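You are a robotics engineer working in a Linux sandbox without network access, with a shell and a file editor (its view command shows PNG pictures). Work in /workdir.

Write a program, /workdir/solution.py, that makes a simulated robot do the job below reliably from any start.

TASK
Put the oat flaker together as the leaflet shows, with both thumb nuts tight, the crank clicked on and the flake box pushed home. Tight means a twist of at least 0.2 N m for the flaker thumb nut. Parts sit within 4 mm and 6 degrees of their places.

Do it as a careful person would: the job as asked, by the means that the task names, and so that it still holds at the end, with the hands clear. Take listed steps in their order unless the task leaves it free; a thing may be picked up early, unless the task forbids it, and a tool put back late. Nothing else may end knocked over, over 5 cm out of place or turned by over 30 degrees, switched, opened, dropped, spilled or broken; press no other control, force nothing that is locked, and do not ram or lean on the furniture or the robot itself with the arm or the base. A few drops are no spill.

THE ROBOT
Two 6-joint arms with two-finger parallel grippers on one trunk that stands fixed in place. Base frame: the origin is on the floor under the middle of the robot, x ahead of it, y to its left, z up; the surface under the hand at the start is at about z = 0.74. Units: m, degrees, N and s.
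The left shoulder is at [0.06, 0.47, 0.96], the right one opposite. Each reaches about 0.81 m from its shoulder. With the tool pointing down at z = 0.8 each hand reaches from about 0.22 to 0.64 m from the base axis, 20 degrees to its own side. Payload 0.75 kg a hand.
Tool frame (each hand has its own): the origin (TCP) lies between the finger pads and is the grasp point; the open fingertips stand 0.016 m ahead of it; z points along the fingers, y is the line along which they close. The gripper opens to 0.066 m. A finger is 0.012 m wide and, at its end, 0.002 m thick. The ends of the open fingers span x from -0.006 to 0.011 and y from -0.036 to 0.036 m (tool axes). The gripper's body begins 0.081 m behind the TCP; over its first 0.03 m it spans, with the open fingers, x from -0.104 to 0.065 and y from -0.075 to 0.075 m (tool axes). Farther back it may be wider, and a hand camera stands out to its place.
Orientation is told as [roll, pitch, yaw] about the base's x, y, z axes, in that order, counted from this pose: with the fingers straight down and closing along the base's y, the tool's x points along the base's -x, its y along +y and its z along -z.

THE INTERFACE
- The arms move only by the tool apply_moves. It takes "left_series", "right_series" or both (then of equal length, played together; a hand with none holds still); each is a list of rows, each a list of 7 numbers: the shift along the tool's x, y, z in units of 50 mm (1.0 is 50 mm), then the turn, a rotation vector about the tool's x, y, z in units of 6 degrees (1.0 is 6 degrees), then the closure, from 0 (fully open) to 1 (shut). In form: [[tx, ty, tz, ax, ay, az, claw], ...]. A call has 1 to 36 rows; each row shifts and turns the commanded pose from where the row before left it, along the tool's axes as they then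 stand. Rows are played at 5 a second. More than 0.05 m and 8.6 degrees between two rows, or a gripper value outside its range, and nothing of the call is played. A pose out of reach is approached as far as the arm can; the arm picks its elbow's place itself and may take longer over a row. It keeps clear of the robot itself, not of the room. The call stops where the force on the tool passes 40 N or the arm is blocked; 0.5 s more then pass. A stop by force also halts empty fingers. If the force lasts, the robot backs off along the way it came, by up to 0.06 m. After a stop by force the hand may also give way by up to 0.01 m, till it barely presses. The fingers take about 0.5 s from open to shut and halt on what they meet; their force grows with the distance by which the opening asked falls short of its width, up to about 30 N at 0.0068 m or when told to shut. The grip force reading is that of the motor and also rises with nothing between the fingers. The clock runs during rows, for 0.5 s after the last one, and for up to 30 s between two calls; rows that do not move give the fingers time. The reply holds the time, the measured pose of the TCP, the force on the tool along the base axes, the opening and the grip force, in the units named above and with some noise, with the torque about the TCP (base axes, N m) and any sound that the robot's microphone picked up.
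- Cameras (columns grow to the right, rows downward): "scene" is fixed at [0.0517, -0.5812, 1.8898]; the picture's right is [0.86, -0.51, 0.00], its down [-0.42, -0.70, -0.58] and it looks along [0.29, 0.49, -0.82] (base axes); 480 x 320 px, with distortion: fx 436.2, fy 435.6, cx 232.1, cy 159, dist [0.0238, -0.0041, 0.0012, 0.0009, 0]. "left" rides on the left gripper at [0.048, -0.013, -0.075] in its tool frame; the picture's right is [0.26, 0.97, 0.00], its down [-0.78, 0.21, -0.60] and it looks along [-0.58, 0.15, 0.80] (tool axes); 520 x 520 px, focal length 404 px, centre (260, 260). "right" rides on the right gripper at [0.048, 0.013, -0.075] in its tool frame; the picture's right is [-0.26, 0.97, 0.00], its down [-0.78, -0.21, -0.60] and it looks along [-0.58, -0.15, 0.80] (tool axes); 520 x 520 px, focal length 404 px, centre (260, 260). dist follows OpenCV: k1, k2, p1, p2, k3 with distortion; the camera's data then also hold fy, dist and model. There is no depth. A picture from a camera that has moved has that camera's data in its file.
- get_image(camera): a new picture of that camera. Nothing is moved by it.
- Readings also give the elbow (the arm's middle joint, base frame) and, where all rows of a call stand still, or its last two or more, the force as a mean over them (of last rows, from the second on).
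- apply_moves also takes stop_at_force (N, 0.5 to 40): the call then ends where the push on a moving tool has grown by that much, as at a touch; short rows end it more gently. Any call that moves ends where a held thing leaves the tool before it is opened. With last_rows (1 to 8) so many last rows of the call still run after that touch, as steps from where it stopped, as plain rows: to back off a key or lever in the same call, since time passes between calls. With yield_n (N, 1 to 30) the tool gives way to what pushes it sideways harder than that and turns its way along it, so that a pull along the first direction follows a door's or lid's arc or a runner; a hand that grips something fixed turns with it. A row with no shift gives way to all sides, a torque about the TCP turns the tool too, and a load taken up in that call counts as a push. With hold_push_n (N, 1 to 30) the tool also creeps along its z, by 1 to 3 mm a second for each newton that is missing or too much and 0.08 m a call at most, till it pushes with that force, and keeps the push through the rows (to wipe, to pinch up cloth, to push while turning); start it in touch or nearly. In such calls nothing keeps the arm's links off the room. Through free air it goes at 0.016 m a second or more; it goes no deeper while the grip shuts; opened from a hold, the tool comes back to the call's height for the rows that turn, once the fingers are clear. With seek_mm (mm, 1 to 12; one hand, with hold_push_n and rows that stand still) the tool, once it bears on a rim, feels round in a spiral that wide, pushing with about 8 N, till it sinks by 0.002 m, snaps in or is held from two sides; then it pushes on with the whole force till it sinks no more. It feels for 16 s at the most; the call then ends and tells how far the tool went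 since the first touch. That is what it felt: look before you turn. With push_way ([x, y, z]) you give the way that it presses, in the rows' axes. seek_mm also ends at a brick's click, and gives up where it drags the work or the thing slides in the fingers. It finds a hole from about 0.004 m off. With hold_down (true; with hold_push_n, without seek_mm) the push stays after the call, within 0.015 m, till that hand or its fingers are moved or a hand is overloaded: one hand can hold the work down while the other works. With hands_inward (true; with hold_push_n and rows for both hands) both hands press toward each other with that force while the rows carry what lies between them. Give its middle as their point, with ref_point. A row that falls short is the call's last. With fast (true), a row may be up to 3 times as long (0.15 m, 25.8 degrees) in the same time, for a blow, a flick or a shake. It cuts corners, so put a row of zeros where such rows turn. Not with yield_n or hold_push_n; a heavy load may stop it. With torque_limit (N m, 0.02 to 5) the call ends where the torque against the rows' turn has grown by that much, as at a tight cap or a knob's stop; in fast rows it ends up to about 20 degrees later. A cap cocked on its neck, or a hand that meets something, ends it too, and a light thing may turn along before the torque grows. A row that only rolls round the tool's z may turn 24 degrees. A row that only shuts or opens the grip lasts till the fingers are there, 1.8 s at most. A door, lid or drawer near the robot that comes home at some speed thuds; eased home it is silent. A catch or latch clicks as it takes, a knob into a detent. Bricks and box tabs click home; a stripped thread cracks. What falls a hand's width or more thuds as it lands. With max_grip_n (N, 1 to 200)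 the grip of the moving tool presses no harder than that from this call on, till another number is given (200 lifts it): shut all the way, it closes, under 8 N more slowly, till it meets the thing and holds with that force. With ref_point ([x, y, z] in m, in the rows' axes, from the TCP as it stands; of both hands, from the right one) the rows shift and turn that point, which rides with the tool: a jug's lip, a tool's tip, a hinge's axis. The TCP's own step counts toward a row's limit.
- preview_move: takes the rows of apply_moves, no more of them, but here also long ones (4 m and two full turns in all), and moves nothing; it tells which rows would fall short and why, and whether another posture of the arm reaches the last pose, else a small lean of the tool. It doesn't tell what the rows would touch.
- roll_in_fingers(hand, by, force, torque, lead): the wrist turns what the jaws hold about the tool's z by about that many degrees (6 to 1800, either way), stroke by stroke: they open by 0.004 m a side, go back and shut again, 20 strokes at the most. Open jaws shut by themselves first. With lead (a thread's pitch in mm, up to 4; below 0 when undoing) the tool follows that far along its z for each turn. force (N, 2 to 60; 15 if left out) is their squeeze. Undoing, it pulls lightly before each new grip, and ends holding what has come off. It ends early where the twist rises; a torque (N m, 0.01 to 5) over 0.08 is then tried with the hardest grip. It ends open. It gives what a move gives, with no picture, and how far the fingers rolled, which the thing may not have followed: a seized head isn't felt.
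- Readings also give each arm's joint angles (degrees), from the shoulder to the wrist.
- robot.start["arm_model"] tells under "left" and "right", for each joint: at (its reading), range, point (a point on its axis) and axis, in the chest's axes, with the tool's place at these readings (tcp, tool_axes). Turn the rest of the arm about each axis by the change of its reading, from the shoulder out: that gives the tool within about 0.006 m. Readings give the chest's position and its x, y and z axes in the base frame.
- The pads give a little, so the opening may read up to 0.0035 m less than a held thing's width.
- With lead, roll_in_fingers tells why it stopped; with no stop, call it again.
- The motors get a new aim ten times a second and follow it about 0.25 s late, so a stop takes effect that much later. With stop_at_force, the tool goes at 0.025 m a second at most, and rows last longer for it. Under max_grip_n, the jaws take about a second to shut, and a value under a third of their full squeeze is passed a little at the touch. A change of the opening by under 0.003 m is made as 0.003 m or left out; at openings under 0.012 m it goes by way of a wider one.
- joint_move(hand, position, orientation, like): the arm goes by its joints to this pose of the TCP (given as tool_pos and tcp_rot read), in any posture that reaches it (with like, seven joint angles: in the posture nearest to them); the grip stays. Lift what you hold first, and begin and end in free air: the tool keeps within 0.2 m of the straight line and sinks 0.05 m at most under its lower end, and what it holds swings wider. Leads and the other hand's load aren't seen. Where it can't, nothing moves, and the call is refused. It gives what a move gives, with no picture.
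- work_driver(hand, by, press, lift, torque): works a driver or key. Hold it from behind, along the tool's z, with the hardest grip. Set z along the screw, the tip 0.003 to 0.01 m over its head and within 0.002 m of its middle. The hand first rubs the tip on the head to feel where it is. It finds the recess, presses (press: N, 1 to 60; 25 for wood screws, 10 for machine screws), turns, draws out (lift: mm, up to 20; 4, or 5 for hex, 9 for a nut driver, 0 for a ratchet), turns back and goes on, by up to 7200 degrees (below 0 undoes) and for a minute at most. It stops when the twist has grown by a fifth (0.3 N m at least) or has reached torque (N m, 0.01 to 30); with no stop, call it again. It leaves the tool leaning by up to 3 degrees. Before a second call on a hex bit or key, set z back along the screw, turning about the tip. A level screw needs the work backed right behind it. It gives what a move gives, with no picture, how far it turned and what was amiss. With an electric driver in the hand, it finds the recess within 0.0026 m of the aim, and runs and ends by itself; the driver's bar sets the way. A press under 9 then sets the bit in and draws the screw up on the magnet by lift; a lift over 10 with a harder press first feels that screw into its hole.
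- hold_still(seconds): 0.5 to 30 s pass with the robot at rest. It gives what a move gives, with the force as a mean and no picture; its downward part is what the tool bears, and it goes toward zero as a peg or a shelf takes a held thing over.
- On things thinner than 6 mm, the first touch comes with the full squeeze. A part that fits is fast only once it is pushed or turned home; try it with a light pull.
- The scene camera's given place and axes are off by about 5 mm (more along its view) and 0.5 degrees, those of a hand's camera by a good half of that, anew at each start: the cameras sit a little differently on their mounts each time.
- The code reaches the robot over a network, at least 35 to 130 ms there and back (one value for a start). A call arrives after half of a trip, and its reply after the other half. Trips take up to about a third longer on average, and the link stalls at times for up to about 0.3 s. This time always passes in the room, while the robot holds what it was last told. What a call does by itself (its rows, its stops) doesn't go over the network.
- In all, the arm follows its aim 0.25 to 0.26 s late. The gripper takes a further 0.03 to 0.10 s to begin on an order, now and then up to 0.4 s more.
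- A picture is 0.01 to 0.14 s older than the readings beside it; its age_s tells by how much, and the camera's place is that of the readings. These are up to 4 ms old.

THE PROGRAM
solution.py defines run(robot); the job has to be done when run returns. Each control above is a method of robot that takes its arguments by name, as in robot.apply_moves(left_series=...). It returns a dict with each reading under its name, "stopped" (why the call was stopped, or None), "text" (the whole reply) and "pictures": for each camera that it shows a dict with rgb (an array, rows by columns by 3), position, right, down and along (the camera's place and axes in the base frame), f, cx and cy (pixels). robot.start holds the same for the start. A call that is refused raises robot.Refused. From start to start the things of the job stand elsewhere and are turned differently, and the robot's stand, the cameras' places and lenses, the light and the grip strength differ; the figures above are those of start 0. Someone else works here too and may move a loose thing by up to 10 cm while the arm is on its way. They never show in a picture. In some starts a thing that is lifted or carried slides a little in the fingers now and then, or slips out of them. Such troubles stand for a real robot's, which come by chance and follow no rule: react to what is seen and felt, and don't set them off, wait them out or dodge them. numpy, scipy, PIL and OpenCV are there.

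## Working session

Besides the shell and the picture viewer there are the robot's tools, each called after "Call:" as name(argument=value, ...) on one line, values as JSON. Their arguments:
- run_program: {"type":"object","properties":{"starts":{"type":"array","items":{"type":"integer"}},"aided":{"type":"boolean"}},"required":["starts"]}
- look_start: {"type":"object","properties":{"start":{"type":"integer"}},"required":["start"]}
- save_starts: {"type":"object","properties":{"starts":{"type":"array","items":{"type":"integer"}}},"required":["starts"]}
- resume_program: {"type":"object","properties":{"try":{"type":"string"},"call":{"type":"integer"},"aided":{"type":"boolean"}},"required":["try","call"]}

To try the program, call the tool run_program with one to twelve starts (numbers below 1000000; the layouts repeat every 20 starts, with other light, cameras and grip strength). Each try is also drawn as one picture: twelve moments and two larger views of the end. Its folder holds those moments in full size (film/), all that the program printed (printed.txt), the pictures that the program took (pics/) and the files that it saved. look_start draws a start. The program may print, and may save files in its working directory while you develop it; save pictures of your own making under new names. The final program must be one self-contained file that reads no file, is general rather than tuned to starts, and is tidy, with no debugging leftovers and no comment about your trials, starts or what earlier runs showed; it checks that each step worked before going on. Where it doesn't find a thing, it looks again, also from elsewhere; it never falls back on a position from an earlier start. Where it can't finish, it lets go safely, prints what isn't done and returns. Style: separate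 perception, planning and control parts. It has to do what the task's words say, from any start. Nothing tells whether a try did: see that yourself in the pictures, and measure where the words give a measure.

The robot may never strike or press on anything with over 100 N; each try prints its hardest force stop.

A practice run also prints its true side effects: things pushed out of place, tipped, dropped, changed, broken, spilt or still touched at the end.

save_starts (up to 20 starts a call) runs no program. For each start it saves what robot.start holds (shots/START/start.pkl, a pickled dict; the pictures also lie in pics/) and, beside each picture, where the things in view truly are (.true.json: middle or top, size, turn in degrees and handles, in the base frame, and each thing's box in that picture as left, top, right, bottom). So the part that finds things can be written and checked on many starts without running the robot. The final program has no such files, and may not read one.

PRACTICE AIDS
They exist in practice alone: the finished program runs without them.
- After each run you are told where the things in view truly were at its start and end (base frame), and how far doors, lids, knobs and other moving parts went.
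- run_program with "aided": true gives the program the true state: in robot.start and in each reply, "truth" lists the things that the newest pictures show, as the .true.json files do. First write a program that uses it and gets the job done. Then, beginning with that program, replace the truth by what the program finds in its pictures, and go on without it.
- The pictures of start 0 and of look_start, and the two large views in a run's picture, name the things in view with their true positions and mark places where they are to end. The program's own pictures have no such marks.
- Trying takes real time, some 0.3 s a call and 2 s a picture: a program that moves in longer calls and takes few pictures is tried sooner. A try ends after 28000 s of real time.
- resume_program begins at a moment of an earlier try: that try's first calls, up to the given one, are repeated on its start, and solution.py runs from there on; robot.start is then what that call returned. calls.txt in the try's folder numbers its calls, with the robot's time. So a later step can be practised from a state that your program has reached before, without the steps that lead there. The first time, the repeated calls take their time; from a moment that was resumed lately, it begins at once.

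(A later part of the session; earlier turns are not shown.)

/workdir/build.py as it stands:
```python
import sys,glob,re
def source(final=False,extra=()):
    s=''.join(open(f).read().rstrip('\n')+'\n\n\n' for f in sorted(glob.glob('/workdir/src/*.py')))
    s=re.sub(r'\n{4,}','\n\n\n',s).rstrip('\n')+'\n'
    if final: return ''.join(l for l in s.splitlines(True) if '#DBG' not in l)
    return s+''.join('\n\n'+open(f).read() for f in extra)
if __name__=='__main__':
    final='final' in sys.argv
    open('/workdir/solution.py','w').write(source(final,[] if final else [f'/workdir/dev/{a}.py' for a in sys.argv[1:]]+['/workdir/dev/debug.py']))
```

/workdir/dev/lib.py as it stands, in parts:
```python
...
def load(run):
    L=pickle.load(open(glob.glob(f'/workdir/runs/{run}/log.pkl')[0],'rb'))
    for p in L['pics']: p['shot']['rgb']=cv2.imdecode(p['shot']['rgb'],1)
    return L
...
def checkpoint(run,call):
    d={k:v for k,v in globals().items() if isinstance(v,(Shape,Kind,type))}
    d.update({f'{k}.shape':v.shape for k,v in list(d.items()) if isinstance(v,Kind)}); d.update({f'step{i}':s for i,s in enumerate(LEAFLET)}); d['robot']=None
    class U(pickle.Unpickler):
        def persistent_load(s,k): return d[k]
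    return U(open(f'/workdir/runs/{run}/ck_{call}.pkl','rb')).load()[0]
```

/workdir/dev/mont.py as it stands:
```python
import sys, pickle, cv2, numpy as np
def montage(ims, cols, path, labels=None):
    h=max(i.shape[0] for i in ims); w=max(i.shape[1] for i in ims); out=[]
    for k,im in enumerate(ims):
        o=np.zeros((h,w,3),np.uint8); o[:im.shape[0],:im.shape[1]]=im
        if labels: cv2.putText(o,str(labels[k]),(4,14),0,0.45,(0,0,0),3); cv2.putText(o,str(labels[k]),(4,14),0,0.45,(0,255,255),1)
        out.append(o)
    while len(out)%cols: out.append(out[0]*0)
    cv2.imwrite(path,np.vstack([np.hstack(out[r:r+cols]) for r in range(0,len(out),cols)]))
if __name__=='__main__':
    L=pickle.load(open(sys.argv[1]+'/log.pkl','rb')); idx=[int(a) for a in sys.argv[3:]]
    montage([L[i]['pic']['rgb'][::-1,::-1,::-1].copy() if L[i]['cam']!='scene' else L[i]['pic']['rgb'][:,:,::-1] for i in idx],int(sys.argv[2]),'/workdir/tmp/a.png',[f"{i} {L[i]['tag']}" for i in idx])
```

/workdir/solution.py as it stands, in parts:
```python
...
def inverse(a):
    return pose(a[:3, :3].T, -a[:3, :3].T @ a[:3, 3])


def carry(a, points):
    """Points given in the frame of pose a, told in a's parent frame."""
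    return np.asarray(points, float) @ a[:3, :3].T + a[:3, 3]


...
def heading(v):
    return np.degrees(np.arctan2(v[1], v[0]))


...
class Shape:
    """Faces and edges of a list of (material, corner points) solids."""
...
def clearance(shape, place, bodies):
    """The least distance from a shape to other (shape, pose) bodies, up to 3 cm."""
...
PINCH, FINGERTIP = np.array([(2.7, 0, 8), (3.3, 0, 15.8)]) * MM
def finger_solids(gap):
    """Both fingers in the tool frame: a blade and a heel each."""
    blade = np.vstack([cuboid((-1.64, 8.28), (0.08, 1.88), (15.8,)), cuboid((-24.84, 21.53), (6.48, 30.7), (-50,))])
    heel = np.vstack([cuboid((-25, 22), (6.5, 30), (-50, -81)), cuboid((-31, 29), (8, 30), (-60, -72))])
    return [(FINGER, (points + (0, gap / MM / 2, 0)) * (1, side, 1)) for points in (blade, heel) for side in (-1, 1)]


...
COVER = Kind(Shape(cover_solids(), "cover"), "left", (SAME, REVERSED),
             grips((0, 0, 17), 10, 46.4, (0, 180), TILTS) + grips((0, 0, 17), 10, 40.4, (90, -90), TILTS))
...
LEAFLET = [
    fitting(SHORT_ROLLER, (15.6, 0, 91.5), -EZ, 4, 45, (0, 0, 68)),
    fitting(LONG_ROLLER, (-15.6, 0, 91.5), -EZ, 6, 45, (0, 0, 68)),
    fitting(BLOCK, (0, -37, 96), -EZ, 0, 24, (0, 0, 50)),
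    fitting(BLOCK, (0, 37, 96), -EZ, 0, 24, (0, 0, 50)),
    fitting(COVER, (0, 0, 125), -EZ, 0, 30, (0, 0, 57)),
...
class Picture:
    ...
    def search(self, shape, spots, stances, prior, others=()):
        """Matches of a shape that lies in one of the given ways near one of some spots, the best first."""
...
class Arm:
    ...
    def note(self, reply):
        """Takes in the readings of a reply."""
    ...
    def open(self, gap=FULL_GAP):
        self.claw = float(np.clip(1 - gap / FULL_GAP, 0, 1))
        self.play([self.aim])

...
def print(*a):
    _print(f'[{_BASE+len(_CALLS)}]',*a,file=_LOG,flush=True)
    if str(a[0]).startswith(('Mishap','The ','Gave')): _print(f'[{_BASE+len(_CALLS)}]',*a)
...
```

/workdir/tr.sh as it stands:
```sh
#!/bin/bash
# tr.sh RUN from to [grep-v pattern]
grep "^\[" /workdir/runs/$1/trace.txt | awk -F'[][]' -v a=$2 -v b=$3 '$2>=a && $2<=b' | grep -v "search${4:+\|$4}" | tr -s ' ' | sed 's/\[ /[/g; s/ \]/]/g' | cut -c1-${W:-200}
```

```bash
cd /workdir; W=150 ./tr.sh 042_start75 445 700 "track|search|cam " | head -40; cat > dev/t30.py <<'E'
from lib import *
import re
# finger over collar in a resumed run: t30.py RUN CKRUN CK
run=sys.argv[1]; L=load(run); tr=open(f'/workdir/runs/{run}/trace.txt').read(); base=int(sys.argv[3])
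job=checkpoint(sys.argv[2],base); j=len(job.bench.fitted)
m=re.search(r'\[(\d+)\] strokes (\w+)',tr); s=m[2]; arm=getattr(job,s); frame=None
for i in range(int(m[1])-base,len(L['calls'])):
    n,kw,r=L['calls'][i]
    if n=='get_image':
        p=[p for p in L['pics'] if p['call']==i+1+base][0]; f=[f for f in p['fits'] if f['name']=='flaker']
        if f and f[0]['result'][2]>.35 and kw['camera']==s: frame=f[0]['result'][0]
    elif frame is not None:
        arm.note(r); T=inverse(frame)@arm.tool; F=Shape(finger_solids(arm.gap)[:2])
        print(*np.round((i+1+base,len(kw.get(s+'_series',[])),arm.gap*1000,*((carry(T,PINCH)-LEAFLET[j].seat[:3,3])*1000),carry(T,F.corners)[:,2].min()*1000-147,clearance(F,T,[(COVER.shape,LEAFLET[4].seat)])*1000,heading(T[:3,1]),arm.moment[2]),1))
E
cd dev; python t30.py 042_start75 041_start75 411 | tail -42
```

```text
[446] lined up [-0.7 0. 24.2 0.3 0.4 0.3] [-2.5 -3.5 0.1]
[447] advance [-0. -0.7 13.6 -0.1 0.3 -0.2] [0.5 -0.8 1.6]
[448] advance [0.1 -0.9 5.7 -0.2 0.3 -0.3] [-3.2 -2.4 7.3]
[449] pic8 track thumb nut q0.74 s85 at [471. 24.3 879.3] 90.9 [-0.5 -0.1 0. -0.7 1.2 -0.1]
[449] held [1.45 0.16 -1.23 0.28 3.17 0.04] gap 0.0253
[449] pic8 track flaker q0.55 s194 at [432.4 61.5 740.2] 1.2 [1.1 0.4 -0.3 0.2 -0. 0.]
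[450] pic9 track flaker q0.62 s405 at [434.7 61.5 739.8] 1.2 [3.4 0.5 -0.7 -0.1 -0.4 -0.]
[450] pic9 track thumb nut q0.73 s15 at [473.3 25.5 878.4] 90.8 [-0. 0.5 -0.5 0. -0. -0.]
[450] cam [-1.02 0.09 0.45 -0.22 0.02 -0.] sd [0.6 0.3 0.4 0.7 0.7 6.9]
[450] cam [-0.04 0.48 -0.54 0.03 -0.04 -0.] sd [7.7 6.1 3.7 8.6 11.8 19.8]
[450] gauged [-0.9 -0.3 5.9 -1. 1.5 -0.4] [-3.2 -2.4 7.3]
[453] strokes left 30 65
[461] pic10 track flaker q0.58 s186 at [432.9 62.2 738.9] 1.2 [0.8 0.9 -1.3 0.2 -0. 0.]
[461] pic10 track thumb nut q0.56 s61 at [472. 25.3 877.8] 1.2 [-0.7 -0.3 -1.1 -0. 0.1 0.]
[461] nut 0 5.9 [0.3 -0.9 0.7]
[470] pic11 track flaker q0.55 s161 at [432.5 62.4 739.] 1.3 [-0.4 0.5 -1.2 0.3 0. 0.]
[470] pic11 track thumb nut q0.61 s83 at [471.8 25.2 877.4] 1.3 [-0.6 -0.3 -0.4 0. 0.3 0.]
[470] nut 1 5.5 [-0.1 0.9 0.9]
[491] pic12 track flaker q0.57 s161 at [432.6 62.4 739.1] 1.4 [0.1 0.6 -1.1 0.3 0. 0.1]
[491] pic12 track thumb nut q0.62 s83 at [471.6 25.4 876.4] 1.4 [-0.9 -0.3 -1. -0.1 0.1 0.]
[491] nut 4 4.5 [-3.5 5.7 0.3]
[523] pic13 track flaker q0.55 s160 at [432.5 62.3 739.2] 1.6 [-0.1 0.4 -1. 0.2 0. 0.2]
[523] pic13 track thumb nut q0.56 s78 at [471.7 25.5 875.1] 1.6 [-0.9 -0.3 -1.5 -0.1 0.2 0.]
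[523] nut 8 3.0 [-3.1 5.5 -0.6]
[554] pic14 track flaker q0.56 s168 at [432.5 62.5 739.1] 1.5 [-0. 0.6 -1.1 0.2 -0. -0.1]
[554] pic14 track thumb nut q0.54 s72 at [471.9 25.6 873.4] 1.5 [-0.5 -0.3 -1.6 -0. 0.3 0.]
[554] nut 12 1.4 [-2.7 5.3 -0.9]
[585] pic15 track flaker q0.55 s167 at [432.7 62.4 739.1] 1.5 [0.2 0.3 -1.1 0.3 -0. 0.]
[585] pic15 track thumb nut q0.60 s80 at [472. 25.5 872.] 1.5 [-0.7 -0.2 -1.3 -0.1 0. 0.]
[585] nut 16 0.1 [-4.5 4.2 0.1]
[590] >> apply_moves stopped in row 15 (left hand): the torque grew by the amount asked; the commanded pose is now the measured one
[594] pic16 track flaker q0.56 s166 at [432.7 62.5 739.1] 1.5 [0. 0.6 -1.2 0.3 -0. 0.]
[594] pic16 track thumb nut q0.59 s80 at [472.1 25.5 871.7] 1.5 [-0.5 -0.4 -0.3 -0.1 -0. 0.]
[594] nut 17 -0.2 [-4.1 5.6 -0.8]
[598] twist 2.5 0.23 [0.1 0.2 0.22] [1. -3.6 3.6]
[599] twist 5.0 0.33 [0.24 0.18 0.32] [2.4 -5.2 4.5]
[600] twist 7.5 0.4 [0.41 0.09 0.39] [1.5 -4.7 5.3]
[601] twist 10.0 0.43 [0.45 -0.04 0.42] [0.6 -3.2 5.]
[606] pic17 track flaker q0.61 s169 at [432.7 62. 739.5] 1.4 [0.1 0. -0.7 0.2 0. -0.1]
[606] pic17 track thumb nut q0.68 s59 at [471.9 25.5 871.9] 2.0 [-0.8 -0.2 -0.5 -0.8 2.2 0.6]
565.0 1.0 25.3 -1.9 -0.3 23.7 0.1 4.3 106.0 -0.1
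566.0 23.0 25.2 0.6 1.3 23.1 -0.5 3.4 -24.4 0.0
567.0 1.0 37.2 0.3 0.8 23.3 -0.3 1.9 -24.5 -0.0
568.0 0.0 37.2 0.3 0.8 24.1 0.4 1.9 -24.5 0.1
569.0 20.0 37.2 -2.4 -0.5 30.5 6.9 9.7 105.9 -0.0
570.0 4.0 37.2 -1.7 -1.4 26.9 3.3 7.2 105.7 0.0
571.0 2.0 37.2 -1.7 -1.3 27.0 3.4 7.3 105.7 0.0
572.0 2.0 37.2 -1.6 -1.4 27.3 3.7 7.6 105.8 0.0
573.0 1.0 25.2 -0.4 0.0 27.0 3.4 7.6 105.8 0.1
574.0 23.0 25.0 0.0 0.2 26.8 3.1 5.6 -24.3 0.1
575.0 1.0 37.1 1.1 2.0 25.3 1.7 1.7 -24.3 0.0
576.0 0.0 37.1 1.4 1.8 27.4 3.8 3.7 -24.5 0.0
577.0 20.0 37.1 -1.1 -0.6 31.6 7.9 10.5 105.8 -0.1
578.0 5.0 37.1 -1.5 0.2 21.0 -2.6 5.2 106.0 0.0
579.0 2.0 37.1 -1.6 -0.3 25.9 2.3 6.7 106.1 -0.0
580.0 1.0 25.8 -1.6 -0.1 26.2 2.6 6.7 106.3 -0.0
581.0 23.0 25.8 0.6 1.1 25.9 2.2 4.7 -24.2 0.1
582.0 1.0 36.7 0.5 2.0 25.5 1.9 1.9 -24.5 0.0
583.0 0.0 36.7 0.7 2.2 26.9 3.3 3.3 -24.6 0.1
584.0 20.0 36.7 -1.5 -1.3 31.7 7.9 9.7 105.8 -0.0
586.0 5.0 36.7 -1.8 -1.6 20.7 -2.9 4.9 105.7 0.0
587.0 2.0 36.7 -0.9 -1.8 30.5 6.8 9.6 106.4 -0.1
588.0 2.0 36.7 -1.7 -0.5 22.7 -0.8 6.6 106.3 0.0
589.0 1.0 25.3 -1.7 0.0 22.6 -0.9 4.7 106.3 -0.1
590.0 23.0 24.8 -0.7 1.3 22.7 -0.9 8.4 38.1 -0.2
591.0 1.0 36.9 -0.6 1.5 22.8 -0.8 10.5 38.2 0.0
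592.0 0.0 36.9 -1.1 1.9 22.3 -1.3 10.5 38.2 -0.0
593.0 12.0 36.9 -1.0 0.6 31.1 7.4 11.3 105.7 -0.0
595.0 5.0 36.9 -0.6 0.9 22.8 -0.7 6.9 106.0 0.0
596.0 2.0 36.9 -0.7 0.2 22.5 -1.1 6.4 105.8 0.0
597.0 1.0 24.8 -0.8 0.3 22.5 -1.1 5.5 105.8 0.0
598.0 2.0 24.8 -0.6 0.3 22.6 -1.0 5.9 104.6 0.2
599.0 1.0 24.8 -0.7 0.2 22.5 -1.1 6.4 102.2 0.3
600.0 1.0 24.8 -0.7 0.1 22.2 -1.5 6.9 99.7 0.4
601.0 1.0 24.8 -0.7 0.1 22.3 -1.5 6.9 97.0 0.4
602.0 1.0 36.9 -0.8 0.3 22.2 -1.4 7.7 96.1 -0.1
603.0 10.0 36.9 -30.2 -3.3 74.6 51.0 30.0 96.1 0.0
604.0 1.0 66.0 -29.8 -4.2 76.0 52.1 30.0 96.1 0.0
607.0 1.0 66.0 -30.2 -4.1 75.5 51.6 30.0 96.3 0.0
608.0 0.0 66.0 -30.2 -4.0 75.7 51.8 30.0 96.3 0.0
609.0 0.0 66.0 -30.2 -4.2 75.4 51.5 30.0 96.2 0.0
610.0 17.0 66.0 -137.0 403.2 122.1 100.1 30.0 88.7 0.0
```

Call:
resume_program(try="041_start92", call=724)

```text
start 92: the program ran to its end; ended at 1429 s after 95 calls; force stops 0; side effects: none; picture: runs/043_start92/film.png
truly, at the start (base frame, m): short-axle roller middle [0.566, -0.195, 0.759], turned -142.0 degrees; long-axle roller middle [0.5, -0.204, 0.759], turned 153.0 degrees; bearing block middle [0.364, 0.261, 0.758], turned -83.0 degrees; bearing block middle [0.355, 0.326, 0.758], turned -83.0 degrees; flaker cover middle [0.455, 0.295, 0.755], turned -83.0 degrees; hopper middle [0.561, 0.296, 0.78], turned 7.0 degrees; flake box middle [0.456, 0.394, 0.77], turned -83.0 degrees; flaker thumb nut middle [0.394, -0.27, 0.757], turned -95.0 degrees; flaker thumb nut middle [0.34, -0.266, 0.757], turned -95.0 degrees; crank middle [0.393, -0.197, 0.755], turned 175.0 degrees; flaker parts tray middle [0.455, 0.333, 0.745], turned -83.0 degrees; oat flaker frame middle [0.525, 0.08, 0.817], turned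 -90.0 degrees; flaker fittings tray middle [0.454, -0.215, 0.745], turned -95.0 degrees
truly, at the end (base frame, m): short-axle roller middle [0.456, 0.043, 0.832], turned -2.0 degrees; long-axle roller middle [0.424, 0.032, 0.832], turned -2.0 degrees; bearing block middle [0.442, 0.082, 0.851], turned 88.0 degrees; bearing block middle [0.439, 0.008, 0.851], turned 88.0 degrees; flaker cover middle [0.439, 0.045, 0.876], turned 88.0 degrees; hopper middle [0.44, 0.045, 0.909], turned 88.0 degrees; flake box middle [0.423, 0.046, 0.78], turned -92.0 degrees; flaker thumb nut middle [0.478, 0.007, 0.886], turned 38.0 degrees; flaker thumb nut middle [0.402, 0.083, 0.886], turned -116.0 degrees; crank middle [0.422, -0.048, 0.805], turned 0.0 degrees; flaker parts tray middle [0.455, 0.333, 0.745], turned -83.0 degrees; brown gift box lid flap middle [0.465, -0.539, 0.741], turned to 0.0 degrees (shut 90.0, open 0.0); brown gift box left lid wing middle [0.365, -0.632, 0.741], turned to 0.0 degrees (shut 90.0, open 0.0); flaker fittings tray middle [0.455, -0.215, 0.745], turned -95.0 degrees; brown gift box lid middle [0.465, -0.635, 0.741], turned to 0.0 degrees (shut 90.0, open 0.0); brown gift box right lid wing middle [0.566, -0.632, 0.741], turned to 0.0 degrees (shut 90.0, open 0.0)
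truly, parts that move: brown gift box lid flap turns from 90 (shut) to 0 (open) degrees: 0 at the start, 0 to 0 on the way, 0 at the end; brown gift box left lid wing turns from 90 (shut) to 0 (open) degrees: 0 at the start, 0 to 0 on the way, 0 at the end; brown gift box lid turns from 90 (shut) to 0 (open) degrees: 0 at the start, 0 to 0 on the way, 0 at the end; brown gift box right lid wing turns from 90 (shut) to 0 (open) degrees: 0 at the start, 0 to 0 on the way, 0 at the end
real 179s cpu 9s pics 14
```

```bash
cd /workdir && grep -n ">>\|Mishap\|REFUSED\|plan " runs/043_start92/trace.txt | cut -c1-200; grep -n "CHECKPOINT holding" runs/041_start92/trace.txt | tail -5; sed -n 1,200p dev/debug.py | grep -n "experiment\|load" | head
```

```text
9:[732] plan flake box cost 33 width 53 gap 66 pick z [ 0.64  0.08 -0.76] x-173 m16 put z [ 0.64 -0.02 -0.77] x178 m27 
16:[751]   >> apply_moves left hand out of reach, approached as far as the arm can: row 4 (row 4: the arm can't take that pose from this posture; short by 0.017 m and 1.0 degrees)
55:[785]   >> apply_moves left hand out of reach, approached as far as the arm can: row 8 (row 8: the arm would meet the robot's body; short by 0.003 m and 0.0 degrees)
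516:[670] CHECKPOINT holding
581:[743] CHECKPOINT holding
596:[779] CHECKPOINT holding
611:[816] CHECKPOINT holding
639:[883] CHECKPOINT holding
68:        def persistent_load(s,k): return c[k]
69:    return U(io.BytesIO(data)).load()
76:    load=_pick(self,step,*a); _save((self,load),'holding'); return load
85:    job,load=_restore(_RESUME,robot)
86:    if load: _PENDING.append(load)
87:    for o,d in [(job,dict(robot=robot,load=load,rest=None,part_at_frame=False)),(job.bench,dict(stand=1,dropped=set(),found=[]))]+[(a,dict(heard_snap=False)) for a in job.arms]:
94:        if load: _PENDING.clear(); job.load=None; job.part_at_frame=True
95:    if 'experiment' in globals(): return experiment(job,load)
```

```bash
cd /workdir && python build.py final && python dev/lint.py; python build.py
```

```text
unused def run
no doc block_solids
no doc __init__
no doc __init__
no doc __init__
no doc misses
no doc __init__
no doc __init__
no doc grip_nut
no doc worked_out
check 1404 def open(self, gap=FULL_GAP):
check 1940 print(f"Mishap: {trouble}.")
check 2241 print("The oat flaker is put together.")
check 2244 print(f"Gave up, as {trouble}. Not fitted: {', '.join(missing)}.")
check 2248 print(f"The hands could not be taken clear, as {trouble}.")
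2248 lines
```

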